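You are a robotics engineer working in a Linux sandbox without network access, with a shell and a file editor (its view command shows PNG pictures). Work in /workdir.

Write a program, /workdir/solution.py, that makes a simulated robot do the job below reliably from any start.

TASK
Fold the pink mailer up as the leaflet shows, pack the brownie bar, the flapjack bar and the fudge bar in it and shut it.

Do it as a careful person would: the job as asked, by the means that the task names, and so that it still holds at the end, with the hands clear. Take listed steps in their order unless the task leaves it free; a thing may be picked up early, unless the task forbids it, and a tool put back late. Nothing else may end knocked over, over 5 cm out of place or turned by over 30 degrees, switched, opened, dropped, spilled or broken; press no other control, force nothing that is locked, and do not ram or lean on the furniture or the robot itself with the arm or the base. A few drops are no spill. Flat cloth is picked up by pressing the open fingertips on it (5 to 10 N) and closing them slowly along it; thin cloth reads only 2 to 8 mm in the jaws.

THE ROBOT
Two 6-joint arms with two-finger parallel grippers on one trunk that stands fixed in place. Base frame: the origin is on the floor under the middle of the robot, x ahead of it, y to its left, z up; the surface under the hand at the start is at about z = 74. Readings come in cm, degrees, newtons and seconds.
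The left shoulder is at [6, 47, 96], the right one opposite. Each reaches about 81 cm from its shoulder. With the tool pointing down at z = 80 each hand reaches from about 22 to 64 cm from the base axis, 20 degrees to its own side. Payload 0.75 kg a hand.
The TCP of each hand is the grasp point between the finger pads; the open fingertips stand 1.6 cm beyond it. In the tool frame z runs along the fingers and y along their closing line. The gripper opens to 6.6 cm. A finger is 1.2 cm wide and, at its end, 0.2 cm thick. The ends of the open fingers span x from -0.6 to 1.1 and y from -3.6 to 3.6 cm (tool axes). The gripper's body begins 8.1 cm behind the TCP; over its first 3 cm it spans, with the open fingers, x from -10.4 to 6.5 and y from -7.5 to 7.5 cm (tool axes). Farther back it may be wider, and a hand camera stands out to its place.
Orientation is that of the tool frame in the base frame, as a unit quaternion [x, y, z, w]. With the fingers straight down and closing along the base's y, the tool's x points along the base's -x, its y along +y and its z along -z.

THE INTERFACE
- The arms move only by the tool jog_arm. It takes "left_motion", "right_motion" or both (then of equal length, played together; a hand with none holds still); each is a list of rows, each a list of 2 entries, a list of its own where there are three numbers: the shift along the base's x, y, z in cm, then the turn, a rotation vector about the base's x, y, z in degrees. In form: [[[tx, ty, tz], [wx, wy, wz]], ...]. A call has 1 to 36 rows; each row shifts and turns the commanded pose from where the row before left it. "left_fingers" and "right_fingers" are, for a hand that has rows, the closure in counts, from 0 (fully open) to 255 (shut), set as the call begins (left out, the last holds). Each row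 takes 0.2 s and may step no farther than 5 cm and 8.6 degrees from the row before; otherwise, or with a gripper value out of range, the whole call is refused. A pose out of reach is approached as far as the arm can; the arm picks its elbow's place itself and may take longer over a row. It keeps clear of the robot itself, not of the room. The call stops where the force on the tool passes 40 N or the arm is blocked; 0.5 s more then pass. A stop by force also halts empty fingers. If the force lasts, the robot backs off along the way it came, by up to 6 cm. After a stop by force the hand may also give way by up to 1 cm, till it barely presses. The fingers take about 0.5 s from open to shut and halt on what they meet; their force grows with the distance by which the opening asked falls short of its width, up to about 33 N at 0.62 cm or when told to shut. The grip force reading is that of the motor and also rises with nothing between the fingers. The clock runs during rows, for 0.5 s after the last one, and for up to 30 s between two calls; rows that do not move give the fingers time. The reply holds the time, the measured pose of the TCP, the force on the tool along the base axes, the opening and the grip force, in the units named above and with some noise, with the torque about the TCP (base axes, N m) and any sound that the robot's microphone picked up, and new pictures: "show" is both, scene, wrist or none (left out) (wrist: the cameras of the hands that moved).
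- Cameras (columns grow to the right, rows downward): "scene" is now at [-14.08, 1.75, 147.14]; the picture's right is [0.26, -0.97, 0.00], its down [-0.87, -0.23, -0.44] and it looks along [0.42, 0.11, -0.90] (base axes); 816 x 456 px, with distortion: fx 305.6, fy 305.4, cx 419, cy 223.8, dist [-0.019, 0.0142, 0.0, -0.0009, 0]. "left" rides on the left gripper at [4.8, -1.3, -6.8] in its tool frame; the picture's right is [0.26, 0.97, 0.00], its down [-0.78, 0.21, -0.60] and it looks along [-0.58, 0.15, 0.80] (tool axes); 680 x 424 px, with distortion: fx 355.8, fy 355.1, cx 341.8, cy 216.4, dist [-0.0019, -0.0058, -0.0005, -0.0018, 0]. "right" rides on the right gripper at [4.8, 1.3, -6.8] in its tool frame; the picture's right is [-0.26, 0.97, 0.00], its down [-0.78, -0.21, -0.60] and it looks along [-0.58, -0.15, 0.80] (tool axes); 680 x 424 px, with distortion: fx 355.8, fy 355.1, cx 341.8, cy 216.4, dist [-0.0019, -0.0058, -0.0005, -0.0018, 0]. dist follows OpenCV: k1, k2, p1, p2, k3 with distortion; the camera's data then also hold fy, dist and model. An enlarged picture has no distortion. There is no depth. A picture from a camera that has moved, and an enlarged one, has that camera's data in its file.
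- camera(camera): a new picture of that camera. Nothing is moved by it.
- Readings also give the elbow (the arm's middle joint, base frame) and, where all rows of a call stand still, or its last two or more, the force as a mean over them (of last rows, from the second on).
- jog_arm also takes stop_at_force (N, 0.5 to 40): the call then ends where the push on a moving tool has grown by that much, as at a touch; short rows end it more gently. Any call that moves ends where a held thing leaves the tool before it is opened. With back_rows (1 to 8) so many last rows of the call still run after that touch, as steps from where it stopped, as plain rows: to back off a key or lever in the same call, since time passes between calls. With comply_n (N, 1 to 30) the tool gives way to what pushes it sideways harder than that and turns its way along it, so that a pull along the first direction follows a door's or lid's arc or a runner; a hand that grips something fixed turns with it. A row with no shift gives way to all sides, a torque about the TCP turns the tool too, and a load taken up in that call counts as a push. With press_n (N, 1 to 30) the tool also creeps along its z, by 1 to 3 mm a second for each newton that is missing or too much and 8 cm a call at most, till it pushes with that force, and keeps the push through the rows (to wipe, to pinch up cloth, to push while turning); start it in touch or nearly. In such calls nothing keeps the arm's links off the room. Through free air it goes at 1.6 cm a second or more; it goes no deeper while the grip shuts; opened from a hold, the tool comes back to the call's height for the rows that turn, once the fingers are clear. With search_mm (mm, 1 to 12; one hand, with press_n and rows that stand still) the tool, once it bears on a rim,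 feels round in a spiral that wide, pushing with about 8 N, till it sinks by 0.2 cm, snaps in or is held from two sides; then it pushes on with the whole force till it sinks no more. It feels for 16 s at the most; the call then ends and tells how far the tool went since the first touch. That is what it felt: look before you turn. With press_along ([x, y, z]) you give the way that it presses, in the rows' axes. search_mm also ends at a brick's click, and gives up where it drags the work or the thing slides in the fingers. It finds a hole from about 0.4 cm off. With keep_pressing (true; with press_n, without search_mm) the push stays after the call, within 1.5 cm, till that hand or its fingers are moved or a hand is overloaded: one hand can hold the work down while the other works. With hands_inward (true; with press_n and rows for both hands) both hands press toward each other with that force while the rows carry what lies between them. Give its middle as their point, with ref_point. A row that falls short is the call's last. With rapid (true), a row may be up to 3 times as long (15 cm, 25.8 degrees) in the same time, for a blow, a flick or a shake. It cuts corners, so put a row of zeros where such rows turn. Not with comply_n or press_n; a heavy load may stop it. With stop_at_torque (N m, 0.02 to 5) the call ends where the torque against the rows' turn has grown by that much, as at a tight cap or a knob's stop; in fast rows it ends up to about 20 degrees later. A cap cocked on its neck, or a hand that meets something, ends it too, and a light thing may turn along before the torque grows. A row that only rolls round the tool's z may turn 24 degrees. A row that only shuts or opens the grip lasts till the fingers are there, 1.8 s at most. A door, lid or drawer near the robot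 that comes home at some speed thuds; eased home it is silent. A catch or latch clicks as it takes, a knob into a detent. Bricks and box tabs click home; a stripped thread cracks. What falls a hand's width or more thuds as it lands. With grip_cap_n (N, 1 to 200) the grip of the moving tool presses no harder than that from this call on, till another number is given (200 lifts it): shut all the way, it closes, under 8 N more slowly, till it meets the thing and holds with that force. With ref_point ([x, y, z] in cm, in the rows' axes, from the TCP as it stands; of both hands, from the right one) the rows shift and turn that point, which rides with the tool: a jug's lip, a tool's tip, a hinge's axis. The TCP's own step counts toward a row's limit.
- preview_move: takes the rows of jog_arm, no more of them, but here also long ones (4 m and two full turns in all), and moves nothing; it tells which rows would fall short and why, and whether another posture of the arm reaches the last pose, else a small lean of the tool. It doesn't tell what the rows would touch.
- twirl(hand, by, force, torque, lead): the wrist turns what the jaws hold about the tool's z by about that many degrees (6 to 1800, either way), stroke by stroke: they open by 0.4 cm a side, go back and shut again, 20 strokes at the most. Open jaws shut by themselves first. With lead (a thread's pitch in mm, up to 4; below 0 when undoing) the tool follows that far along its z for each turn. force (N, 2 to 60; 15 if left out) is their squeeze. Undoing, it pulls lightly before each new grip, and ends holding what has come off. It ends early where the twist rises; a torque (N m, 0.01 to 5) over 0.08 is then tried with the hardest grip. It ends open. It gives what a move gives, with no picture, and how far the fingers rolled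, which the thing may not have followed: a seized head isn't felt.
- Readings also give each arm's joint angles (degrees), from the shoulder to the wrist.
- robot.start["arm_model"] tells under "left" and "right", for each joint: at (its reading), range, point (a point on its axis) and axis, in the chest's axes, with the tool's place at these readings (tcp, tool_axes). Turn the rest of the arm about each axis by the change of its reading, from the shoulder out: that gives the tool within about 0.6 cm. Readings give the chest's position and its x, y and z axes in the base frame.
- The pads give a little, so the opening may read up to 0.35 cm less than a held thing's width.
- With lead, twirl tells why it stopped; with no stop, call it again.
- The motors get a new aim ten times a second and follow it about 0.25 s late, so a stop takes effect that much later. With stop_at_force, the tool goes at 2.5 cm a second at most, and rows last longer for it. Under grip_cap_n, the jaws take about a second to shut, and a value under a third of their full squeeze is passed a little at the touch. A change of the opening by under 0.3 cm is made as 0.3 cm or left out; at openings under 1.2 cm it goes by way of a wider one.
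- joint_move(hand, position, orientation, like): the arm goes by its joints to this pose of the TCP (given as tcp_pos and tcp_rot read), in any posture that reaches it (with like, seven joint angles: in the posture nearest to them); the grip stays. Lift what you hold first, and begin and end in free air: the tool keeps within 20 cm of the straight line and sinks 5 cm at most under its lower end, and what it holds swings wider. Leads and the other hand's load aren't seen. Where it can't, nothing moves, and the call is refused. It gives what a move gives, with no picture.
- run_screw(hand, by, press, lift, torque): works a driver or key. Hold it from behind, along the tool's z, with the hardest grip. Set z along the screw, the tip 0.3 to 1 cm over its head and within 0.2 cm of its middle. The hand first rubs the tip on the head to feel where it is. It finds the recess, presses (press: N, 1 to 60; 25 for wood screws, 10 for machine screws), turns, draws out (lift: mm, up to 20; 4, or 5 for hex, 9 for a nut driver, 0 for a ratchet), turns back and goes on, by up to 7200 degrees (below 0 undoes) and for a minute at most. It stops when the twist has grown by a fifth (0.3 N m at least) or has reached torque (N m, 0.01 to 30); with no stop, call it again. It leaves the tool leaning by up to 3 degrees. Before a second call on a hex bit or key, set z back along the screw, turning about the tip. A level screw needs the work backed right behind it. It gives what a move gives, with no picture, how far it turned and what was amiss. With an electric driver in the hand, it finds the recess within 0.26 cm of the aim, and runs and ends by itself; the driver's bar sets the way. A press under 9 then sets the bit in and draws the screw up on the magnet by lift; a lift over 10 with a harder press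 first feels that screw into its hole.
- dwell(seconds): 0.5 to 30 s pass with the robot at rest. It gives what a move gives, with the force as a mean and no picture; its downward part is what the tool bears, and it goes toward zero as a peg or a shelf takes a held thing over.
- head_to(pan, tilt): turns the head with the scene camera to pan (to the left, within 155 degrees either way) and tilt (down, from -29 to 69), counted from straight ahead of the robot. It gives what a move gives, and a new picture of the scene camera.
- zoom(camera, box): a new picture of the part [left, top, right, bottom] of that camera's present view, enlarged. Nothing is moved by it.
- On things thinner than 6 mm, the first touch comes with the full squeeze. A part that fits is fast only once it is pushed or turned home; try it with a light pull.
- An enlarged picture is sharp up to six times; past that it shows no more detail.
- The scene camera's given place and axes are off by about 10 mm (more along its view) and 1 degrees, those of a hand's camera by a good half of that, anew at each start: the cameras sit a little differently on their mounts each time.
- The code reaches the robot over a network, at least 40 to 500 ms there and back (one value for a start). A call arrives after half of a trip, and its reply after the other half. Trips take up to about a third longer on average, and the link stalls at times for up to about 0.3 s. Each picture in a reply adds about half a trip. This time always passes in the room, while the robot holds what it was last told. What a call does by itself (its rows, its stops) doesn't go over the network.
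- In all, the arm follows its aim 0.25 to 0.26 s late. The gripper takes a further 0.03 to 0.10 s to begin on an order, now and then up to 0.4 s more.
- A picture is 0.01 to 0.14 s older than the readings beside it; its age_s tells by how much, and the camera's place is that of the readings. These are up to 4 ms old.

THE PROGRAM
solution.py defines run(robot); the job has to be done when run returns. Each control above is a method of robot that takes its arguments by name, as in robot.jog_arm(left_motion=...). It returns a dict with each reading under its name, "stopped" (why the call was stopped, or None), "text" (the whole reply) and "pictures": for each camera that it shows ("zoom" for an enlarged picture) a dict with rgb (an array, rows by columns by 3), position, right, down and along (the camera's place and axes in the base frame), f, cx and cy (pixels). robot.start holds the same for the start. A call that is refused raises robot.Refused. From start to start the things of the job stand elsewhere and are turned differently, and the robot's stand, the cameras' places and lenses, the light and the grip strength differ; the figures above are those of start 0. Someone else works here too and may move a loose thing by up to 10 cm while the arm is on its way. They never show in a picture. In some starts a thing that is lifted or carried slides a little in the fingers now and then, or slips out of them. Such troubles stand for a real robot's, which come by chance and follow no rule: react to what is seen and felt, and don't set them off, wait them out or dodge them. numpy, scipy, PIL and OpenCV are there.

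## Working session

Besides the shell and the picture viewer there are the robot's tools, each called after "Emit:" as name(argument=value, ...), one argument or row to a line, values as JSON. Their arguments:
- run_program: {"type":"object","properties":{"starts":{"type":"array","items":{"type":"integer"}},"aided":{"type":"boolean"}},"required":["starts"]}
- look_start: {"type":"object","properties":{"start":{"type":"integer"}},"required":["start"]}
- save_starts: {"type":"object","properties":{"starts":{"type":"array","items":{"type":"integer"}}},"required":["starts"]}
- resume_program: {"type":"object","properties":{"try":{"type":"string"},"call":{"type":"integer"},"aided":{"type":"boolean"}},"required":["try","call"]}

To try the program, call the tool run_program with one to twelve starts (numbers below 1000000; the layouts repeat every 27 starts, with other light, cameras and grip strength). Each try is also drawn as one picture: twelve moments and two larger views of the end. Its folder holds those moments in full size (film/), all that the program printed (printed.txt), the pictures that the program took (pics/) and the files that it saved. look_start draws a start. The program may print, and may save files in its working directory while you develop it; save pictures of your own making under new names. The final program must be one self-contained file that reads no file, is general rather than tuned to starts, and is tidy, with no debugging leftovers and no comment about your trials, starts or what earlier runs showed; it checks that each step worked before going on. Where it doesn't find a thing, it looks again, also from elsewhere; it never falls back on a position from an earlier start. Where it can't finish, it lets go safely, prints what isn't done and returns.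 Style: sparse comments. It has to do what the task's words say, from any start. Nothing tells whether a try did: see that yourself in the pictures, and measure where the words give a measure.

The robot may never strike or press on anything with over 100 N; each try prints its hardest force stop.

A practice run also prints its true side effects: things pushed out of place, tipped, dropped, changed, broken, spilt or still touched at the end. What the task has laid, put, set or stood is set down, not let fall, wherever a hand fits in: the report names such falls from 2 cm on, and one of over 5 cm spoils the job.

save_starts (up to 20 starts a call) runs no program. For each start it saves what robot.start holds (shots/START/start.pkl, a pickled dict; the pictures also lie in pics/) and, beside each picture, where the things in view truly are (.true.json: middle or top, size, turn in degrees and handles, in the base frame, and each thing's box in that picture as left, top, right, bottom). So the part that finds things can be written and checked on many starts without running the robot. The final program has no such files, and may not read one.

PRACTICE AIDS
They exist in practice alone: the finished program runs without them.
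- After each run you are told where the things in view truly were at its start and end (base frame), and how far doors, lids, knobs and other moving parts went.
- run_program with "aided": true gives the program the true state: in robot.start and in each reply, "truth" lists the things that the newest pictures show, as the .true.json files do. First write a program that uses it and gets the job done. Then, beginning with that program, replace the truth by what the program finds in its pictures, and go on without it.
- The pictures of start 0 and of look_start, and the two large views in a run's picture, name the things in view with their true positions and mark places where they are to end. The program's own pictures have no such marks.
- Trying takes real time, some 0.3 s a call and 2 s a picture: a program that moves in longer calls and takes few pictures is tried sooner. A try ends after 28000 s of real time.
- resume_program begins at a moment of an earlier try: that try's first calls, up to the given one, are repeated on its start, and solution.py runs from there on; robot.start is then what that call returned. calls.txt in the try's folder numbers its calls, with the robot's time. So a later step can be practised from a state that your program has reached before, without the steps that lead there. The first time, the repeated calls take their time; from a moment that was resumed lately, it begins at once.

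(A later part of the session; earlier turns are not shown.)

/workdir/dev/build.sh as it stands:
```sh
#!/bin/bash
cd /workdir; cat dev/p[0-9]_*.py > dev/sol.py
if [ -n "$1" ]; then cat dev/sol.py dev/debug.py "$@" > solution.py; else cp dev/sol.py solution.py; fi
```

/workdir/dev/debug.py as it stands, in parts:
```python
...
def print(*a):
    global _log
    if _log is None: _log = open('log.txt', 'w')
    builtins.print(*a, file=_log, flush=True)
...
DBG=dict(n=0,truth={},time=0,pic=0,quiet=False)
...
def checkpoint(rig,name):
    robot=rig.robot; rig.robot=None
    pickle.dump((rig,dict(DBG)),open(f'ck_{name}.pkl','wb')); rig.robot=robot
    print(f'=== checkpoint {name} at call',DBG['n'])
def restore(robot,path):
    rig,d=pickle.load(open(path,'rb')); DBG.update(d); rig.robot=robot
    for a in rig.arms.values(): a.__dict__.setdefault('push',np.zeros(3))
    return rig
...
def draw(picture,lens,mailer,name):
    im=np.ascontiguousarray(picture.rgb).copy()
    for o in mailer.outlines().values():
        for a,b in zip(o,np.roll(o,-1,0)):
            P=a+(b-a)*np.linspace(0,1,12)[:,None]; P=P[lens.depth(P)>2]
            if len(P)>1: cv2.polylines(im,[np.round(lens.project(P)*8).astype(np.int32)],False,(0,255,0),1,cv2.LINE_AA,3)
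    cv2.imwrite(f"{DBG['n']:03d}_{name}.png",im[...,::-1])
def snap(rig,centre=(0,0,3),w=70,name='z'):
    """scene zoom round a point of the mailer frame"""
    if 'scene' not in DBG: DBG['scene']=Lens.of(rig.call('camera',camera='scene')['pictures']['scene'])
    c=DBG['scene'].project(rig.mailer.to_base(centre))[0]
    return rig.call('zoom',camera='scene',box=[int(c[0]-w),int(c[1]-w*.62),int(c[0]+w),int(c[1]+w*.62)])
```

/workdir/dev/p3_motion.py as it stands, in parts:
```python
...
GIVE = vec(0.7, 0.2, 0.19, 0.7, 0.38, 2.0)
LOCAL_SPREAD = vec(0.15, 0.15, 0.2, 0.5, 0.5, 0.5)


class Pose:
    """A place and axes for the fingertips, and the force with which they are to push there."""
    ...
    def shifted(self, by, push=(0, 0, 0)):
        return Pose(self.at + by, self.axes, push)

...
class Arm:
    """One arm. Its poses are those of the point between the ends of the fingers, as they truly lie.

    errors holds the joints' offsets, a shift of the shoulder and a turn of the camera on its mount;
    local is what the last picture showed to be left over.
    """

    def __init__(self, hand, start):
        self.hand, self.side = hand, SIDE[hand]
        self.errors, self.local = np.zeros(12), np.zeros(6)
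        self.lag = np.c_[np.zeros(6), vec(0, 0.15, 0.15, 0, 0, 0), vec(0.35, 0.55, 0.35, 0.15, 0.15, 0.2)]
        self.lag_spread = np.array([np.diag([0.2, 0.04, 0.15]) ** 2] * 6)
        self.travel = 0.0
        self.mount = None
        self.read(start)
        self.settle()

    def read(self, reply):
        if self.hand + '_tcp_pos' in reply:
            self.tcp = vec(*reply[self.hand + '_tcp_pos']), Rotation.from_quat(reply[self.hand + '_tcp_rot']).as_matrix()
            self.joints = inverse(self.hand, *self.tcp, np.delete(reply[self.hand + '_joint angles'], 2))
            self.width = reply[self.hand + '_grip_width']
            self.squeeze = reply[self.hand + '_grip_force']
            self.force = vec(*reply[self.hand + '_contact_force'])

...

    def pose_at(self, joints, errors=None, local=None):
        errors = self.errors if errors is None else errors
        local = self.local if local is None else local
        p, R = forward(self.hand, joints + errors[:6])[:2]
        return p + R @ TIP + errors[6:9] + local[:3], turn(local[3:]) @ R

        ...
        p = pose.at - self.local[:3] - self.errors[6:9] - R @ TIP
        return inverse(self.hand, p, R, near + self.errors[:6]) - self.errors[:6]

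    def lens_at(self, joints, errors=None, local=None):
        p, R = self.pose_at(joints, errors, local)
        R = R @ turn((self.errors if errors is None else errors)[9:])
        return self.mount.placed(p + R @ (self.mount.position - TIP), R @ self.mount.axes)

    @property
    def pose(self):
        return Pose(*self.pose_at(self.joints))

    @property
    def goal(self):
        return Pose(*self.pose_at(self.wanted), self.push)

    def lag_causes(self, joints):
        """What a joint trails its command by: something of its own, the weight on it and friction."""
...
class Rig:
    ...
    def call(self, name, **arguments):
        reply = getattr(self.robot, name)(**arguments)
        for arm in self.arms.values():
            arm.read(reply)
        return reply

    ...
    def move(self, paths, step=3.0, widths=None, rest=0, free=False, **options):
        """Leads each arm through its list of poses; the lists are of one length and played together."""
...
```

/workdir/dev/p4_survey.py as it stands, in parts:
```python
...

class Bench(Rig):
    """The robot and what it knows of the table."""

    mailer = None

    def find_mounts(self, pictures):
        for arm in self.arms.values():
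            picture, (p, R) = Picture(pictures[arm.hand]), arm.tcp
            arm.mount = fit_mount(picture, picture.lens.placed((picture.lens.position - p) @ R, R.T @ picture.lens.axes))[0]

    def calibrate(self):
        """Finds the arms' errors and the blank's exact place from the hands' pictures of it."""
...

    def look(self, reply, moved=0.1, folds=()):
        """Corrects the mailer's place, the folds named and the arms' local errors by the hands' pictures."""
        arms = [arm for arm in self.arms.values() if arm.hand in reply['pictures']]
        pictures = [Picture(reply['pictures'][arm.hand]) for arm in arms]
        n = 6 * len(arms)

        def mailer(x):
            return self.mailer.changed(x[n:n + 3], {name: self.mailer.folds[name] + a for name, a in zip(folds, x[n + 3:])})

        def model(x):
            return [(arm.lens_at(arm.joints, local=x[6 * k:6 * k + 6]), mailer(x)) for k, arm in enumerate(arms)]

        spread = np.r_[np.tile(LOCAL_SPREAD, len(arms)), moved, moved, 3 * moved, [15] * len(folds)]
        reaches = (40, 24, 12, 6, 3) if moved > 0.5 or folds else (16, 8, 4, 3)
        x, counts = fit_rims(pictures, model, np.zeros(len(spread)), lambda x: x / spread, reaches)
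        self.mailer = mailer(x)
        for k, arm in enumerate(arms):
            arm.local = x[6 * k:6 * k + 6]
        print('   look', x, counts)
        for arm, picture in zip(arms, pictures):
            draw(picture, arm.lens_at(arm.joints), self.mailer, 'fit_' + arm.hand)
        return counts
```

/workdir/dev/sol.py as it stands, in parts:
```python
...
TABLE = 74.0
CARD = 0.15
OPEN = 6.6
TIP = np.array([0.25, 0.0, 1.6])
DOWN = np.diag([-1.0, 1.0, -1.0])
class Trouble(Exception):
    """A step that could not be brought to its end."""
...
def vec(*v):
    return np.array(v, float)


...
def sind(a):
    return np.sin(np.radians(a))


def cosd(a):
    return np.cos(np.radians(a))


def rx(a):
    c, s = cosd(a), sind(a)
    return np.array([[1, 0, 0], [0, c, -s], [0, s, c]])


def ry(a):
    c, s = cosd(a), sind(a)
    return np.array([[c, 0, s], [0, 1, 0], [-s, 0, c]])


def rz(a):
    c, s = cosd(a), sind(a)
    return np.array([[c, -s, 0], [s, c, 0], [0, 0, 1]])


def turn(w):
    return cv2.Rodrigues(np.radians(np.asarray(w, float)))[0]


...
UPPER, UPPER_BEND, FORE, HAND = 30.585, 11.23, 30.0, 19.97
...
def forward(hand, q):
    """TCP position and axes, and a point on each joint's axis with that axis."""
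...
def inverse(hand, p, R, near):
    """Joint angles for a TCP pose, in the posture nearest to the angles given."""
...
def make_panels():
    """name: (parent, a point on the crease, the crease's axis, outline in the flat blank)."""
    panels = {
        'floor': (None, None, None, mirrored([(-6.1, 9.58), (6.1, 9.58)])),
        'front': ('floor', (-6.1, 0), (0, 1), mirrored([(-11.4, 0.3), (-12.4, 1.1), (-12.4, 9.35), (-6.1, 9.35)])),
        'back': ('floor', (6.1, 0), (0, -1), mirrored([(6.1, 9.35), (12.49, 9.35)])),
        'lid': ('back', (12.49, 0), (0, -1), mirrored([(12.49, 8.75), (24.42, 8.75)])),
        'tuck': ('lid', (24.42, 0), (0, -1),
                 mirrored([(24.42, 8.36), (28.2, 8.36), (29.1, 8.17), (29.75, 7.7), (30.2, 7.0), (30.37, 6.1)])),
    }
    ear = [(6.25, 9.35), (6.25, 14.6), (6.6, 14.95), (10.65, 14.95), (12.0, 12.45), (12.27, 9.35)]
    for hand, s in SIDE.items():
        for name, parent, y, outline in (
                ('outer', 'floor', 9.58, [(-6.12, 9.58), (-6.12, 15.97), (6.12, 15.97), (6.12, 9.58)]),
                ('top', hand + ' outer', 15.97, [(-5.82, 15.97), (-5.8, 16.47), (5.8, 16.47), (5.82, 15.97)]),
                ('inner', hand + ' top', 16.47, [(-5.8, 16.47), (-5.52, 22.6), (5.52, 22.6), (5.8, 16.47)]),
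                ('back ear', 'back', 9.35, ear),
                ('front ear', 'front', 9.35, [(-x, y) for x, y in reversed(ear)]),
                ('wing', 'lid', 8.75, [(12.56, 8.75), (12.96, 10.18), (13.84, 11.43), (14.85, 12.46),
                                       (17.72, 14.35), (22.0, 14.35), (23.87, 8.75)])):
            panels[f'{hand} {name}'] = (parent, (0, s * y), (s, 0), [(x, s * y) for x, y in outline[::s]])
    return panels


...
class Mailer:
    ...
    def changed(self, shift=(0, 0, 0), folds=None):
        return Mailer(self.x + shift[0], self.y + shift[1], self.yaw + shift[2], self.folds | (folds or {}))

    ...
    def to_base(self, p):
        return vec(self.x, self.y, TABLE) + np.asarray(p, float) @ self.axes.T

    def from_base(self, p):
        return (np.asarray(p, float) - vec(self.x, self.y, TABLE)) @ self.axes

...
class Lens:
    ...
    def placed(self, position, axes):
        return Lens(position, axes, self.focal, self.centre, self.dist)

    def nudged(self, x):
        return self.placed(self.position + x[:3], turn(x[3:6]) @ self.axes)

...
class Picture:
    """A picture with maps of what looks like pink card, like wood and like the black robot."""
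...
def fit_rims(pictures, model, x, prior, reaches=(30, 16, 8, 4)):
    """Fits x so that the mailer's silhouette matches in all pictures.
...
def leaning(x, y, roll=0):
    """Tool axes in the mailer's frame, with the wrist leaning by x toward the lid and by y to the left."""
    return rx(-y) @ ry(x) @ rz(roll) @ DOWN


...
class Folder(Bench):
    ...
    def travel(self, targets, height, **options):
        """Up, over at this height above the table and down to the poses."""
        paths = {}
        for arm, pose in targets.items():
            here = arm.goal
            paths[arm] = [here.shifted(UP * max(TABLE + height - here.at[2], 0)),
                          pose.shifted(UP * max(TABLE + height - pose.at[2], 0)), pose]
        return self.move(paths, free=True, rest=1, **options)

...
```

View /tmp/m.png

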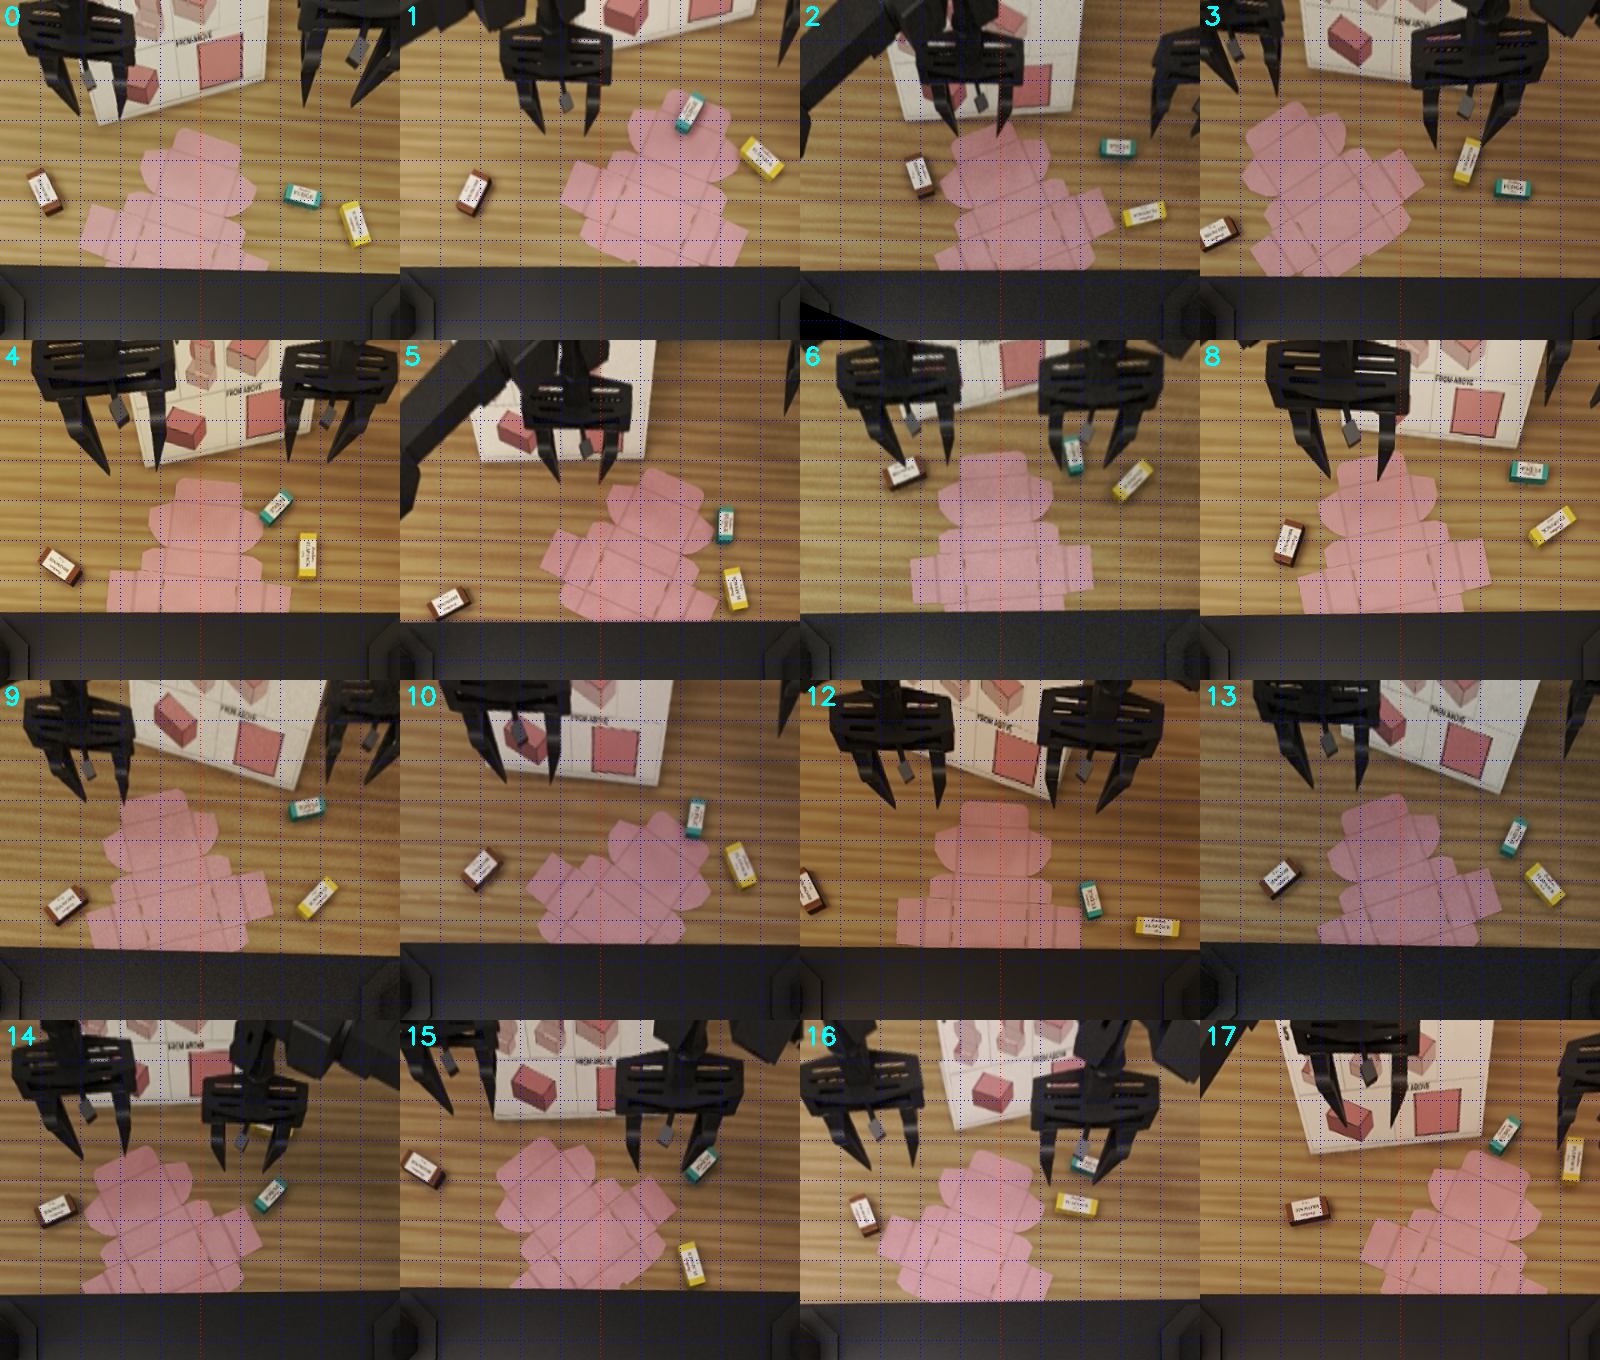

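```bash
cd /workdir
python3 - <<'E'
import re
s=open('dev/p3_motion.py').read()
s=s.replace("LOCAL_SPREAD = vec(0.15, 0.15, 0.2, 0.5, 0.5, 0.5)\n","REACH = 59.8\n")
s=s.replace("""    errors holds the joints' offsets, a shift of the shoulder and a turn of the camera on its mount;
    local is what the last picture showed to be left over.
""","""    errors holds the joints' offsets, a shift of the shoulder and a turn of the camera on its mount.
""")
s=s.replace("self.errors, self.local = np.zeros(12), np.zeros(6)","self.errors = np.zeros(12)")
a=s.index("    def pose_at(self"); b=s.index("    @property\n    def pose(self)")
s=s[:a]+'''    def pose_at(self, joints, errors=None):
        errors = self.errors if errors is None else errors
        p, R = forward(self.hand, joints + errors[:6])[:2]
        return p + R @ TIP + errors[6:9], R

    def stretch(self, pose):
        """How far from the shoulder the wrist has to be."""
        return np.linalg.norm(pose.at - self.errors[6:9] - pose.axes @ (TIP + vec(0, 0, HAND)) - vec(6, 47 * self.side, 96))

    def joints_for(self, pose, near):
        if self.stretch(pose) > REACH:
            raise Trouble(f'the {self.hand} hand does not reach {pose.at.round(1)}')
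        p = pose.at - self.errors[6:9] - pose.axes @ TIP
        return inverse(self.hand, p, pose.axes, near + self.errors[:6]) - self.errors[:6]

    def lens_at(self, joints, errors=None):
        errors = self.errors if errors is None else errors
        p, R = self.pose_at(joints, errors)
        R = R @ turn(errors[9:])
        return self.mount.placed(p + R @ (self.mount.position - TIP), R @ self.mount.axes)

'''+s[b:]
open('dev/p3_motion.py','w').write(s)
s=open('dev/p4_survey.py').read()
a=s.index("    def look(self")
s=s[:a]+'''    def look(self, reply, moved=0.3, folds=()):
        """Corrects the mailer's place and the folds named by the hands' pictures."""
        arms = [arm for arm in self.arms.values() if arm.hand in reply['pictures']]
        pictures = [Picture(reply['pictures'][arm.hand]) for arm in arms]
        lenses = [arm.lens_at(arm.joints) for arm in arms]
        n = 6 * len(arms)

        def mailer(x):
            return self.mailer.changed(x[n:n + 3], {name: self.mailer.folds[name] + a for name, a in zip(folds, x[n + 3:])})

        def model(x):
            return [(lens.nudged(x[6 * k:6 * k + 6]), mailer(x)) for k, lens in enumerate(lenses)]

        spread = np.r_[np.tile(LENS_SPREAD, len(arms)), moved, moved, 3 * moved, [15] * len(folds)]
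        reaches = (40, 24, 12, 6, 3) if moved > 0.5 or folds else (24, 12, 6, 3)
        x, counts = fit_rims(pictures, model, np.zeros(len(spread)), lambda x: x / spread, reaches)
        for arm, picture, (lens, m) in zip(arms, pictures, model(x)):
            draw(picture, lens, m, 'fit_' + arm.hand)
        self.mailer = mailer(x)
        print('   look', x[n:], counts, {k: round(self.mailer.folds[k], 1) for k in folds}, vec(self.mailer.x, self.mailer.y, self.mailer.yaw))
        return counts
'''
s=s.replace("\n\n\nclass Bench","\nLENS_SPREAD = vec(0.04, 0.04, 0.05, 0.2, 0.2, 0.2)\n\n\nclass Bench")
open('dev/p4_survey.py','w').write(s)
E
cat > dev/p5_fold.py <<'E'


# ---------------------------------------------------------------- folding

EX, EY, UP = np.eye(3)
FINGER = 0.16


def leaning(x, y, roll=0):
    """Tool axes in the mailer's frame, with the wrist leaning by x toward the lid and by y to the left."""
    return rx(-y) @ ry(x) @ rz(roll) @ DOWN


def swung(start, toward, angle):
    """The direction start, turned by this angle toward a direction square to it."""
    return start * cosd(angle) + toward * sind(angle)


class Folder(Bench):

    def at(self, point, axes, push=(0, 0, 0)):
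        B = self.mailer.axes
        return Pose(self.mailer.to_base(point), B @ axes, B @ vec(*push))

    def finger_at(self, point, axes, which, width=OPEN, push=(0, 0, 0)):
        """The pose that brings the end of the finger on the side which to this point."""
        return self.at(point - axes[:, 1] * np.sign(axes[:, 1] @ which) * (width + FINGER) / 2, axes, push)

    def where(self, arm):
        return self.mailer.from_base(arm.pose.at)

    def travel(self, targets, height, **options):
        """Up, over at this height above the table and down to the poses."""
        paths = {}
        for arm, pose in targets.items():
            here = arm.goal
            paths[arm] = [here.shifted(UP * max(TABLE + height - here.at[2], 0)),
                          pose.shifted(UP * max(TABLE + height - pose.at[2], 0)), pose]
        return self.move(paths, free=True, rest=1, **options)

    def press(self, arm, point, axes, force=12):
        self.move({arm: [self.at((*point, 0.6), axes), self.at((*point, 0.1), axes),
                         self.at((*point, 0.1), axes, -force * UP)]}, step=0.5)

    def pry(self, arm, name, edge, out, axes, angle, height=4):
        """Raises a flat panel a little: the jaws span it, close on its edge and roll about the inner finger."""
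        gap = 0.4
        heel = vec(*edge, 0) - (OPEN - gap) * out

        def pose(a, width=OPEN, z=-0.05, force=12):
            roll = turn(np.cross(out, UP) * a)
            return self.at(heel + roll @ out * width / 2 + z * UP, roll @ axes, -force * UP)

        self.look(self.travel({arm: pose(-0.7, z=2, force=0)}, height, widths={arm: OPEN}, show='wrist'), 0.6)
        self.move({arm: [pose(-0.7, z=0.4, force=0), pose(-0.7, force=0), pose(-0.7)]}, step=0.5)
        self.move({arm: [pose(-0.7)]}, widths={arm: OPEN - gap - 0.6}, grip_cap_n=6, rest=4)
        span = arm.width
        self.move({arm: [pose(a, span) for a in (1, 3, 6, 10, *np.linspace(15, angle, 4))]}, step=1.5)
        self.move({arm: [pose(angle, span, force=0), pose(angle, OPEN, 1.5, 0).shifted(self.mailer.axes @ out * 0.5)]},
                  widths={arm: OPEN}, grip_cap_n=200)
        self.mailer = self.mailer.changed(folds={name: 0.4 * angle})

    def fold_over(self, arm, name, hinge, out, length, axes, seconds):
        """Gets the outer finger under a raised panel and pushes it right over, so that it springs back to upright."""
        hinge = vec(*hinge, CARD / 2)

        def pose(angle, radius):
            return self.finger_at(hinge + radius * swung(out, UP, angle), axes, out)

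        arc = [pose(a, length - 1.2) for a in np.linspace(25, 169, 13)]
        self.move({arm: [pose(1.8, length + 0.6), pose(2.2, length - 0.4), pose(12, length - 0.9)] + arc}, step=0.8)
        if seconds:
            self.call('dwell', seconds=seconds)
        self.move({arm: arc[::-1][:7] + [pose(95, length + 1.5)]}, step=1.5)
        self.mailer = self.mailer.changed(folds={name: 92})

    def crease_back_ear(self, arm, holder):
        s, name = arm.side, arm.hand + ' back ear'
        out = s * EY
        self.pry(arm, name, (8.6, 14.95 * s), out, leaning(0, 0), 28, 8)
        axes, firm = leaning(0, 45 * s), leaning(0, -30 * s)
        reply = self.travel({arm: self.finger_at(vec(8.6, 16.5 * s, 2), axes, out), holder: self.at((3, -4 * s, 2), firm)},
                            7, widths={holder: 0}, show='wrist')
        self.look(reply, 0.6, [name])
        self.press(holder, (3, -4 * s), firm)
        self.fold_over(arm, name, (8.6, 9.35 * s), out, 5.6, axes, 0)
E
cat > /tmp/e.py <<'E'
def run(robot):
    g=restore(robot,'../013_start7/ck_a.pkl'); L,R=g.arms['left'],g.arms['right']; g.__class__=Folder
    r=g.travel({L:g.at((0,14,10),leaning(0,20)),R:g.at((1,-2,2),leaning(0,-20,0))},6,widths={R:5},show='wrist'); g.look(r)
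    g.press(R,(1,-2),leaning(0,0,0),12)
    g.mailer=g.mailer.changed((-1.5,-2.4,4))
    g.move({R:[g.at((1,-2,.1),leaning(0,0,0),-12*UP)]},step=.5)
    g.move({R:[g.at((1,-2,3),leaning(0,0,0))]})
    for A,H in ((R,L),(L,R)):
        g.crease_back_ear(A,H)
        r=g.travel({A:g.at((4,13*A.side,9),leaning(0,15*A.side)),H:g.at((3,-10*A.side,9),leaning(0,-30*A.side))},8,show='wrist'); g.look(r,.4,[A.hand+' back ear'])
    snap(g,(6,0,2),70)
    checkpoint(g,'ears')
E
dev/build.sh /tmp/e.py
```

```text
(no output)
```

Emit:
resume_program(
  try="013_start7",
  call=10,
  aided=true,
)

```text
start 7: the program ran to its end; ended at 107 s after 25 calls; force stops 0; side effects: none; picture: runs/021_start7/film.png
truly, at the start (base frame, cm): pink mailer middle [33.8, 2.4, 74.1], turned -94.0 degrees; brownie bar middle [50.7, 26.0, 74.9], turned 96.0 degrees; pink mailer inside top [34.2, 2.3, 74.2], turned -94.0 degrees; flapjack bar middle [54.9, -37.2, 74.8], turned 18.0 degrees; fudge bar middle [46.4, -27.8, 74.8], turned 9.0 degrees; pink mailer right inner wall middle [32.4, -17.2, 74.1], turned to 0.0 degrees (shut 90.0, open 0.0); pink mailer right wall top middle [32.7, -13.8, 74.1], turned to 0.0 degrees (shut 90.0, open 0.0); pink mailer right outer wall middle [32.9, -10.4, 74.1], turned to 0.0 degrees (shut 90.0, open 0.0); pink mailer left outer wall middle [34.7, 15.1, 74.1], turned to 0.0 degrees (shut 90.0, open 0.0); pink mailer right back ear middle [42.1, -10.3, 74.1], turned to 0.0 degrees (shut 90.0, open 0.0); pink mailer left wall top middle [34.9, 18.6, 74.1], turned to 0.0 degrees (shut 90.0, open 0.0); pink mailer left front ear middle [25.5, 15.0, 74.1], turned to -0.0 degrees (shut 90.0, open 0.0); pink mailer left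 back ear middle [43.8, 13.8, 74.1], turned to 0.0 degrees (shut 90.0, open 0.0); pink mailer front wall middle [24.6, 3.0, 74.1], turned to 0.0 degrees (shut 90.0, open 0.0); pink mailer left inner wall middle [35.2, 21.9, 74.1], turned to 0.0 degrees (shut 90.0, open 0.0); pink mailer back wall middle [43.1, 1.7, 74.1], turned to -0.0 degrees (shut 90.0, open 0.0)
truly, at the end (base frame, cm): pink mailer middle [32.1, 0.0, 74.1], turned -92.0 degrees; brownie bar middle [50.7, 26.0, 74.9], turned 96.0 degrees; pink mailer inside top [32.5, -0.1, 74.2], turned -92.0 degrees; flapjack bar middle [54.9, -37.2, 74.8], turned 18.0 degrees; fudge bar middle [46.4, -27.8, 74.8], turned 9.0 degrees; pink mailer right outer wall middle [31.6, -12.8, 74.1], turned to 0.0 degrees (shut 90.0, open 0.0); pink mailer left outer wall middle [32.7, 12.7, 74.1], turned to 0.0 degrees (shut 90.0, open 0.0); pink mailer left back ear middle [41.8, 11.6, 74.1], turned to 0.6 degrees (shut 90.0, open 0.0); pink mailer left wall top middle [32.8, 16.2, 74.1], turned to -0.0 degrees (shut 90.0, open 0.0); pink mailer right back ear middle [40.8, -12.5, 74.1], turned to 0.1 degrees (shut 90.0, open 0.0); pink mailer right wall top middle [31.5, -16.3, 74.1], turned to -0.0 degrees (shut 90.0, open 0.0); pink mailer left inner wall middle [32.9, 19.6, 74.1], turned to -0.0 degrees (shut 90.0, open 0.0); pink mailer right inner wall middle [31.3, -19.6, 74.1], turned to -0.0 degrees (shut 90.0, open 0.0); pink mailer back wall middle [41.4, -0.4, 74.1], turned to -0.0 degrees (shut 90.0, open 0.0); pink mailer right front ear middle [22.5, -11.7, 74.1], turned to 0.0 degrees (shut 90.0, open 0.0); pink mailer left front ear middle [23.5, 12.4, 74.1], turned to 0.0 degrees (shut 90.0, open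 0.0)
truly, parts that move: pink mailer right inner wall turns from 90 (shut) to 0 (open) degrees: 0 at the start, 0 to 0 on the way, -0 at the end; pink mailer right wall top turns from 90 (shut) to 0 (open) degrees: 0 at the start, 0 to 0 on the way, -0 at the end; pink mailer right outer wall turns from 90 (shut) to 0 (open) degrees: 0 at the start, 0 to 0 on the way, 0 at the end; pink mailer left outer wall turns from 90 (shut) to 0 (open) degrees: 0 at the start, 0 to 0 on the way, 0 at the end; pink mailer right back ear turns from 90 (shut) to 0 (open) degrees: 0 at the start, 0 to 0.2 on the way, 0.1 at the end; pink mailer left wall top turns from 90 (shut) to 0 (open) degrees: 0 at the start, 0 to 0 on the way, -0 at the end; pink mailer left front ear turns from 90 (shut) to 0 (open) degrees: -0 at the start, -0 to -0 on the way, 0 at the end; pink mailer left back ear turns from 90 (shut) to 0 (open) degrees: 0 at the start, 0 to 0.6 on the way, 0.6 at the end
```

```bash
cd /workdir; cat $(ls -d runs/* | tail -1)/log.txt
```

```text
#11 t28 jog_ | l [-0.08 14.25  9.92] e[-0.08  0.25 -0.08] F[ 5. -4. -4.] w0.00/22 | r [ 0.98 -2.05  1.88] e[-0.02 -0.05 -0.12] F[-3. -4.  3.] w4.94/0
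      ## [[33.8, 2.4, 74.1] -4 t0] 
   look [ 0.07 -0.08  0.2 ] [46, 7] {} [34.33  2.13 -4.14]
#12 t32 jog_ | r [ 0.95 -1.99  0.08] e[-0.05  0.01 -0.02] F[ -5. -11.  12.] w4.91/0
#13 t34 jog_ | r [ 1.04 -1.88  0.06] e[ 0.04  0.12 -0.04] F[ 7. 11.  5.] w4.90/0
#14 t35 jog_ | r [ 0.93 -2.02  2.75] e[-0.07 -0.02 -0.25] F[-1.  0. -6.] w4.94/0
#15 t38 jog_ | r [  8.7  -12.22   2.22] e[ 0.1  -0.17  0.26] F[1. 2. 4.] w6.60/0
      ## [[32.5, 0.1, 74.1] -2 t0] 
   look [ 0.22  0.25 -1.91] [59] {} [33.05 -0.02 -2.06]
#16 t41 jog_ | r [  8.62 -12.04  -0.01] e[0.02 0.01 0.08] F[-4. -6. 16.] w6.58/0
#17 t47 jog_ | r [  8.59 -11.9   -0.04] e[-0.01  0.15  0.05] F[-2. -3. 15.] w6.14/5
#18 t49 jog_ | r [  8.65 -11.25   1.41] e[0.05 0.21 0.02] F[-5. -9. 13.] w5.54/0
#19 t51 jog_ | r [  8.18 -12.16   2.53] e[-0.42  0.01 -0.52] F[11. 16. -5.] w6.56/0
#20 t55 jog_ | l [3.06 3.99 2.15] e[ 0.06 -0.01  0.15] F[2. 0. 3.] w0.00/22 | r [  8.71 -14.08   4.39] e[0.11 0.03 0.  ] F[ 0. -1.  4.] w6.56/0
      ## [[32.3, 0.1, 74.1] -2 t0] 
   look [ -0.17  -0.14  -0.42 -11.24] [29, 86] {'right back ear': np.float64(-0.0)} [32.87 -0.16 -2.48]
#21 t58 jog_ | l [3.07 3.9  0.15] e[ 0.07 -0.1   0.05] F[-6.  8. 16.] w0.00/23
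#22 t65 jog_ | r [ 8.38 -2.51  3.23] e[-0.22  0.14 -0.07] F[-6. -6.  6.] w6.56/0
#23 t67 jog_ | r [ 8.38 -6.19  9.17] e[-0.22  0.15 -0.37] F[-0.  1. -7.] w6.56/0
#24 t70 jog_ | l [3.05 9.98 8.96] e[ 0.05 -0.02 -0.04] F[ 8. -7. -3.] w0.00/22 | r [  3.76 -13.08   8.52] e[-0.24 -0.08 -0.48] F[ 4.  2. -5.] w6.56/0
      ## [[32.3, 0.1, 74.1] -2 t0] 
   look [ 0.01  0.1  -0.19 25.07] [31, 67] {'right back ear': np.float64(117.1)} [32.88 -0.07 -2.67]
#25 t74 jog_ | l [ 8.53 11.92  2.11] e[-0.07 -0.13  0.15] F[1. 1. 4.] w6.59/0
      ## [[32.3, 0.1, 74.1] -2 t0] 
   look [ 0.05 -0.11 -0.21] [53] {} [32.93 -0.18 -2.88]
#26 t76 jog_ | l [ 8.55 11.95  0.09] e[-0.05 -0.1   0.18] F[-8.  8. 15.] w6.52/0
#27 t83 jog_ | l [ 8.56 11.79  0.06] e[-0.04 -0.26  0.15] F[-4.  5. 14.] w6.17/7
#28 t86 jog_ | l [ 8.64 11.12  1.49] e[ 0.04 -0.35  0.09] F[-6.  8. 13.] w5.42/0
#29 t87 jog_ | l [ 8.72 12.21  2.65] e[ 0.12  0.05 -0.4 ] F[ 14. -17.  -6.] w6.60/0
#30 t91 jog_ | l [ 8.72 14.21  4.42] e[0.12 0.1  0.03] F[-2.  0.  4.] w6.60/0 | r [ 2.8  -3.88  2.27] e[-0.2   0.12  0.27] F[1. 2. 4.] w0.00/20
      ## [[32.3, 0.1, 74.1] -2 t0] lbe=0.6
   look [ -0.11   0.17   0.16 -10.54] [78, 43] {'left back ear': np.float64(0.7)} [32.82 -0.01 -2.71]
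#31 t94 jog_ | r [ 3.13 -3.76  0.08] e[ 0.13  0.24 -0.02] F[-2. -4. 12.] w0.00/20
#32 t101 jog_ | l [8.74 2.74 3.25] e[ 0.14  0.1  -0.06] F[-7.  6.  5.] w6.60/0
#33 t103 jog_ | l [8.68 6.47 9.34] e[ 0.08  0.13 -0.2 ] F[ 1.  0. -5.] w6.60/0
#34 t106 jog_ | l [ 4.06 12.91  8.88] e[ 0.06 -0.09 -0.12] F[ 9. -6. -4.] w6.60/0 | r [ 2.99 -9.87  8.98] e[-0.01  0.13 -0.02] F[ 6.  8. -4.] w0.00/20
      ## [[32.1, 0.0, 74.1] -2 t0] lbe=0.6
   look [-0.12 -0.2  -0.   21.48] [61, 32] {'left back ear': np.float64(113.5)} [32.69 -0.21 -2.72]
#35 t106 zoom
      ## [[32.1, 0.0, 74.1] -2 t0] lbe=0.6
=== checkpoint ears at call 35
```

```bash
cd /workdir; cat > /tmp/e.py <<'E'
def trial(g,arm,name,edge,out,tilt,press,cap,rolls,gap=.4):
    axes=leaning(0,0)
    heel = vec(*edge, 0) - (OPEN - gap) * out
    def pose(a, width=OPEN, z=-0.05, force=press):
        roll = turn(np.cross(out, UP) * a)
        return g.at(heel + roll @ out * width / 2 + z * UP, roll @ axes, -force * UP)
    DBG['quiet']=True
    g.look(g.travel({arm: pose(tilt, z=2, force=0)}, 3, widths={arm: OPEN}, show='wrist',grip_cap_n=200), 0.6)
    r=g.move({arm: [pose(tilt, z=0.4, force=0), pose(tilt, force=0), pose(tilt)]}, step=0.5)
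    def st(r): return f"w{arm.width:.2f}/{arm.squeeze:.1f} tilt{np.degrees(np.arcsin((g.mailer.axes.T@arm.pose.axes[:,1])[2]*out[1])):.2f} z{g.where(arm)[2]:.2f} F{arm.force.round(0)} Tx{r[arm.hand+'_torque'][0]*out[1]:.2f}"
    s=st(r)
    r=g.move({arm: [pose(tilt)]}, widths={arm: OPEN - gap - 0.6}, grip_cap_n=cap, rest=4)
    s+=' | '+st(r); span=arm.width
    r=g.move({arm: [pose(a, span) for a in rolls]}, step=1.5,show='wrist')
    s+=' | '+st(r)
    print(f"TRIAL {arm.hand} t{tilt} p{press} c{cap} n{len(rolls)} -> {DBG['truth']['pink mailer '+name]['now']:.1f}   ",s)
    g.move({arm: [pose(a, span) for a in (3,1,tilt)]}, step=1.5)
    g.move({arm: [pose(tilt, span, force=0), pose(tilt, OPEN, 1.5, 0)]},widths={arm: OPEN}, grip_cap_n=200)
def run(robot):
    g=restore(robot,'../013_start7/ck_a.pkl'); L,R=g.arms['left'],g.arms['right']; g.__class__=Folder
    g.travel({L:g.at((0,20,10),leaning(0,20)),R:g.at((0,-20,5),leaning(0,0))},6)
    slow=np.arange(-.5,5.1,.5); fast=(1,3,5)
    for A,name,edge in ((R,'right inner wall',(0,-22.6)),(L,'left back ear',(8.6,14.95))):
        out=A.side*EY
        for tilt,press,cap,rolls in ((-.7,12,6,fast),(-.7,12,6,slow),(-.7,20,4,fast),(-1.3,20,4,fast),(-1.3,20,4,slow),(-2,20,4,slow),(-2,20,4,fast),(0,20,4,slow),(-1.3,20,8,slow)):
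            trial(g,A,name,edge,out,tilt,press,cap,rolls)
E
dev/build.sh /tmp/e.py
```

```text
(no output)
```

Emit:
resume_program(
  try="013_start7",
  call=10,
  aided=true,
)

```text
start 7: the program ran to its end; ended at 298 s after 109 calls; force stops 0; side effects: none; picture: runs/022_start7/film.png
truly, at the start (base frame, cm): pink mailer middle [33.8, 2.4, 74.1], turned -94.0 degrees; brownie bar middle [50.7, 26.0, 74.9], turned 96.0 degrees; pink mailer inside top [34.2, 2.3, 74.2], turned -94.0 degrees; flapjack bar middle [54.9, -37.2, 74.8], turned 18.0 degrees; fudge bar middle [46.4, -27.8, 74.8], turned 9.0 degrees; pink mailer right inner wall middle [32.4, -17.2, 74.1], turned to 0.0 degrees (shut 90.0, open 0.0); pink mailer right wall top middle [32.7, -13.8, 74.1], turned to 0.0 degrees (shut 90.0, open 0.0); pink mailer right outer wall middle [32.9, -10.4, 74.1], turned to 0.0 degrees (shut 90.0, open 0.0); pink mailer left outer wall middle [34.7, 15.1, 74.1], turned to 0.0 degrees (shut 90.0, open 0.0); pink mailer right back ear middle [42.1, -10.3, 74.1], turned to 0.0 degrees (shut 90.0, open 0.0); pink mailer left wall top middle [34.9, 18.6, 74.1], turned to 0.0 degrees (shut 90.0, open 0.0); pink mailer left front ear middle [25.5, 15.0, 74.1], turned to -0.0 degrees (shut 90.0, open 0.0); pink mailer left back ear middle [43.8, 13.8, 74.1], turned to 0.0 degrees (shut 90.0, open 0.0); pink mailer front wall middle [24.6, 3.0, 74.1], turned to 0.0 degrees (shut 90.0, open 0.0); pink mailer left inner wall middle [35.2, 21.9, 74.1], turned to 0.0 degrees (shut 90.0, open 0.0); pink mailer back wall middle [43.1, 1.7, 74.1], turned to -0.0 degrees (shut 90.0, open 0.0)
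truly, at the end (base frame, cm): pink mailer middle [34.2, 0.7, 74.1], turned -92.0 degrees; brownie bar middle [50.7, 26.0, 74.9], turned 96.0 degrees; pink mailer inside top [34.6, 0.7, 74.2], turned -92.0 degrees; flapjack bar middle [54.9, -37.2, 74.8], turned 18.0 degrees; fudge bar middle [46.4, -27.8, 74.8], turned 9.0 degrees; pink mailer left back ear middle [43.8, 12.5, 74.2], turned to 1.4 degrees (shut 90.0, open 0.0); pink mailer right inner wall middle [33.6, -18.9, 74.1], turned to 0.5 degrees (shut 90.0, open 0.0); pink mailer right wall top middle [33.7, -15.5, 74.1], turned to -0.3 degrees (shut 90.0, open 0.0); pink mailer right outer wall middle [33.8, -12.1, 74.1], turned to 0.0 degrees (shut 90.0, open 0.0); pink mailer left outer wall middle [34.7, 13.5, 74.1], turned to 0.0 degrees (shut 90.0, open 0.0); pink mailer left wall top middle [34.8, 16.9, 74.1], turned to -0.0 degrees (shut 90.0, open 0.0); pink mailer left lid wing middle [53.2, 11.3, 74.1], turned to 0.2 degrees (shut 90.0, open 0.0); pink mailer left inner wall middle [34.9, 20.3, 74.1], turned to -0.0 degrees (shut 90.0, open 0.0); pink mailer right front ear middle [24.7, -11.0, 74.1], turned to 0.0 degrees (shut 90.0, open 0.0); pink mailer back wall middle [43.5, 0.4, 74.1], turned to -0.0 degrees (shut 90.0, open 0.0); pink mailer right back ear middle [43.0, -11.7, 74.1], turned to 0.0 degrees (shut 90.0, open 0.0)
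truly, parts that move: pink mailer right inner wall turns from 90 (shut) to 0 (open) degrees: 0 at the start, 0 to 7.6 on the way, 0.5 at the end; pink mailer right wall top turns from 90 (shut) to 0 (open) degrees: 0 at the start, -0.7 to 0 on the way, -0.3 at the end; pink mailer right outer wall turns from 90 (shut) to 0 (open) degrees: 0 at the start, 0 to 0 on the way, 0 at the end; pink mailer left outer wall turns from 90 (shut) to 0 (open) degrees: 0 at the start, 0 to 0 on the way, 0 at the end; pink mailer right back ear turns from 90 (shut) to 0 (open) degrees: 0 at the start, 0 to 0 on the way, 0 at the end; pink mailer left wall top turns from 90 (shut) to 0 (open) degrees: 0 at the start, 0 to 0 on the way, -0 at the end; pink mailer left front ear turns from 90 (shut) to 0 (open) degrees: -0 at the start, -0 to -0 on the way, 0 at the end; pink mailer left back ear turns from 90 (shut) to 0 (open) degrees: 0 at the start, -0.1 to 8.9 on the way, 1.4 at the end
```

```bash
cd /workdir; grep -v look $(ls -d runs/* | tail -1)/log.txt
```

```text
#11 t28 jog_ | l [-0.1  20.1  10.07] e[-0.1   0.1   0.07] F[ 8. -5. -4.] w0.00/22 | r [  0.04 -19.97   5.09] e[0.04 0.03 0.09] F[1. 0. 3.] w0.00/22
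TRIAL right t-0.7 p12 c6 n3 -> 5.8    w6.54/0.0 tilt-0.45 z-0.06 F[-5. -5. 17.] Tx-0.56 | w5.92/7.2 tilt-1.03 z-0.09 F[-4. -3. 13.] Tx-0.56 | w5.86/6.0 tilt5.01 z0.27 F[-7. -9. 18.] Tx-0.64
TRIAL right t-0.7 p12 c6 n12 -> 0.4    w6.50/0.0 tilt-0.56 z-0.07 F[-4. -2. 22.] Tx-0.47 | w5.83/6.3 tilt-0.91 z-0.09 F[-4. -3. 16.] Tx-0.58 | w5.51/0.1 tilt5.24 z0.24 F[ -7. -10.  19.] Tx-0.61
TRIAL right t-0.7 p20 c4 n3 -> 6.4    w6.56/0.1 tilt-0.91 z-0.09 F[-0. -0. 23.] Tx-0.81 | w6.13/4.9 tilt-1.02 z-0.10 F[-3. -2. 20.] Tx-0.82 | w6.11/3.4 tilt4.90 z0.23 F[-6. -9. 22.] Tx-0.81
TRIAL right t-1.3 p20 c4 n3 -> 0.4    w6.60/0.1 tilt-1.47 z-0.13 F[-4. -2. 19.] Tx-0.74 | w6.24/4.8 tilt-1.70 z-0.13 F[ 0.  2. 20.] Tx-0.30 | w5.50/0.1 tilt4.66 z0.21 F[-4. -5. 18.] Tx-0.62
TRIAL right t-1.3 p20 c4 n12 -> 7.2    w6.58/0.1 tilt-1.24 z-0.14 F[-5. -4. 24.] Tx-0.79 | w6.02/3.1 tilt-1.69 z-0.13 F[-4.  0. 22.] Tx-0.82 | w6.02/3.4 tilt5.13 z0.26 F[-7. -9. 25.] Tx-0.84
TRIAL right t-2 p20 c4 n12 -> 0.5    w6.50/0.1 tilt-1.58 z-0.14 F[-4. -4. 25.] Tx-0.56 | w5.88/3.2 tilt-1.81 z-0.14 F[-5. -4. 24.] Tx-0.53 | w5.52/0.1 tilt5.47 z0.23 F[ -8. -11.  25.] Tx-0.72
TRIAL right t-2 p20 c4 n3 -> 7.6    w6.55/0.1 tilt-1.92 z-0.13 F[-3. -2. 22.] Tx0.57 | w6.11/3.2 tilt-1.92 z-0.13 F[-0. -1. 25.] Tx0.31 | w6.10/1.8 tilt5.47 z0.26 F[ -7. -12.  24.] Tx-0.82
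TRIAL right t0 p20 c4 n12 -> 0.5    w6.58/0.0 tilt0.12 z-0.04 F[-2.  0. 22.] Tx-0.72 | w6.10/3.7 tilt-0.34 z-0.07 F[-2.  1. 19.] Tx-0.65 | w5.57/0.0 tilt4.90 z0.21 F[-5. -6. 20.] Tx-0.68
TRIAL right t-1.3 p20 c8 n12 -> 6.9    w6.58/0.0 tilt-1.36 z-0.14 F[ 1. -0. 19.] Tx-0.83 | w6.06/6.2 tilt-1.59 z-0.14 F[-2. -0. 17.] Tx-0.64 | w6.04/5.8 tilt5.02 z0.23 F[-6. -9. 22.] Tx-0.73
TRIAL left t-0.7 p12 c6 n3 -> 6.4    w6.56/0.0 tilt-1.02 z0.05 F[-4.  2. 16.] Tx-0.42 | w6.32/7.3 tilt-1.13 z0.06 F[-6.  3. 15.] Tx-0.61 | w6.30/7.1 tilt4.38 z0.37 F[-7.  7. 15.] Tx-0.64
TRIAL left t-0.7 p12 c6 n12 -> 6.9    w6.58/0.0 tilt-1.04 z0.08 F[-5.  3. 16.] Tx-0.66 | w6.07/7.0 tilt-1.50 z0.05 F[-3.  2. 15.] Tx-0.70 | w6.05/6.3 tilt4.81 z0.38 F[-8. 10. 18.] Tx-0.73
TRIAL left t-0.7 p20 c4 n3 -> 6.9    w6.49/0.0 tilt-1.14 z0.08 F[ 3. -1. 24.] Tx-0.75 | w6.06/4.5 tilt-1.27 z0.07 F[-3.  5. 21.] Tx-0.81 | w6.04/4.3 tilt4.47 z0.38 F[-7. 10. 23.] Tx-0.88
TRIAL left t-1.3 p20 c4 n3 -> 7.8    w6.52/0.0 tilt-1.48 z0.04 F[-6.  6. 22.] Tx-0.74 | w5.99/2.7 tilt-1.92 z0.02 F[-2.  1. 20.] Tx-0.73 | w5.98/2.5 tilt4.69 z0.40 F[-9.  9. 23.] Tx-0.86
TRIAL left t-1.3 p20 c4 n12 -> 7.9    w6.53/0.1 tilt-1.68 z0.04 F[ 1.  3. 21.] Tx-0.57 | w5.98/3.4 tilt-1.69 z0.04 F[ 2. -1. 20.] Tx-0.70 | w5.96/3.1 tilt4.39 z0.36 F[-6.  8. 20.] Tx-0.76
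TRIAL left t-2 p20 c4 n12 -> 8.9    w6.60/0.1 tilt-1.70 z0.03 F[-1.  1. 25.] Tx0.61 | w6.12/3.1 tilt-1.82 z0.02 F[-0.  1. 25.] Tx0.17 | w6.10/2.4 tilt5.05 z0.44 F[-10.  11.  23.] Tx-0.93
TRIAL left t-2 p20 c4 n3 -> 1.2    w6.58/0.0 tilt-1.71 z0.03 F[-6.  5. 23.] Tx0.23 | w6.46/4.4 tilt-1.71 z0.02 F[-0.  1. 23.] Tx0.26 | w5.59/0.0 tilt4.48 z0.37 F[-6.  7. 21.] Tx-0.76
TRIAL left t0 p20 c4 n12 -> 6.4    w6.55/0.1 tilt-0.36 z0.11 F[ 3. -4. 22.] Tx-0.73 | w6.26/3.3 tilt-0.58 z0.09 F[ 0. -2. 20.] Tx-0.75 | w6.25/2.8 tilt4.68 z0.42 F[-8.  8. 22.] Tx-0.83
TRIAL left t-1.3 p20 c8 n12 -> 8.2    w6.58/0.0 tilt-1.50 z0.04 F[-6.  6. 24.] Tx-0.88 | w6.10/6.9 tilt-1.82 z0.02 F[-4.  2. 23.] Tx-0.58 | w6.07/6.5 tilt4.91 z0.41 F[-8.  9. 22.] Tx-0.86
```

```bash
cd /workdir
python3 - <<'E'
s=open('dev/p5_fold.py').read()
a=s.index("    def pry(self"); b=s.index("    def fold_over(self")
s=s[:a]+'''    def pry(self, arm, name, edge, out, axes, angle, height=4):
        """Raises a flat panel a little: the jaws span it, close on its edge and roll about the inner finger."""
        def pose(a, width=OPEN, z=0.0, force=20):
            roll = turn(np.cross(out, UP) * a)
            return self.at(vec(*edge, z) - (OPEN - gap) * out + roll @ out * width / 2, roll @ axes, -force * UP)

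        for tilt, gap in PRY_TRIES:
            reply = self.travel({arm: pose(tilt, z=1.5, force=0)}, height, widths={arm: OPEN}, grip_cap_n=200, show='wrist')
            self.look(reply, 0.6)
            self.move({arm: [pose(tilt, z=0.4, force=0), pose(tilt, force=0), pose(tilt)]}, step=0.5)
            self.move({arm: [pose(tilt)]}, widths={arm: 5.4}, grip_cap_n=8, rest=2)
            span, reached, height = arm.width, tilt, 1.5
            for angles in (np.r_[np.arange(tilt, 3, 0.5), 4, 6, 8, 11, 14, 17], np.linspace(20, angle, 3)):
                if arm.squeeze > 1.5:
                    self.move({arm: [pose(a, span) for a in angles]}, step=1.5)
                    reached = angles[-1]
            held = arm.squeeze > 1.5
            self.move({arm: [pose(reached, span, force=0), pose(reached, span, 1.5, 0)]}, widths={arm: OPEN}, grip_cap_n=200)
            if held or reached == angle:
                self.mailer = self.mailer.changed(folds={name: 0.35 * angle})
                return
        raise Trouble(f'the {name} would not come off the table')

'''+s[b:]
s=s.replace("FINGER = 0.16\n","FINGER = 0.16\nPRY_TRIES = ((-1.3, 0.35), (-1.6, 0.45), (-1.0, 0.3), (-2.0, 0.35), (-1.3, 0.55), (-0.6, 0.4), (-1.5, 0.25), (-2.4, 0.45))\n")
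open('dev/p5_fold.py','w').write(s)
E
dev/build.sh /tmp/e.py; cat > /tmp/e.py <<'E'
def run(robot):
    g=restore(robot,'../013_start7/ck_a.pkl'); L,R=g.arms['left'],g.arms['right']; g.__class__=Folder
    r=g.travel({L:g.at((0,14,10),leaning(0,20)),R:g.at((1,-2,2),leaning(0,-20,0))},6,widths={R:5},show='wrist'); g.look(r)
    g.press(R,(1,-2),leaning(0,0,0),12)
    g.mailer=g.mailer.changed((-1.5,-2.4,4))
    g.move({R:[g.at((1,-2,.1),leaning(0,0,0),-12*UP)]},step=.5)
    g.move({R:[g.at((1,-2,3),leaning(0,0,0))]})
    for A,H in ((R,L),(L,R)):
        g.crease_back_ear(A,H)
        r=g.travel({A:g.at((4,13*A.side,9),leaning(0,15*A.side)),H:g.at((3,-10*A.side,9),leaning(0,-30*A.side))},8,show='wrist'); g.look(r,.4,[A.hand+' back ear'])
    snap(g,(6,0,2),70)
    checkpoint(g,'ears')
E
dev/build.sh /tmp/e.py
```

```text
(no output)
```

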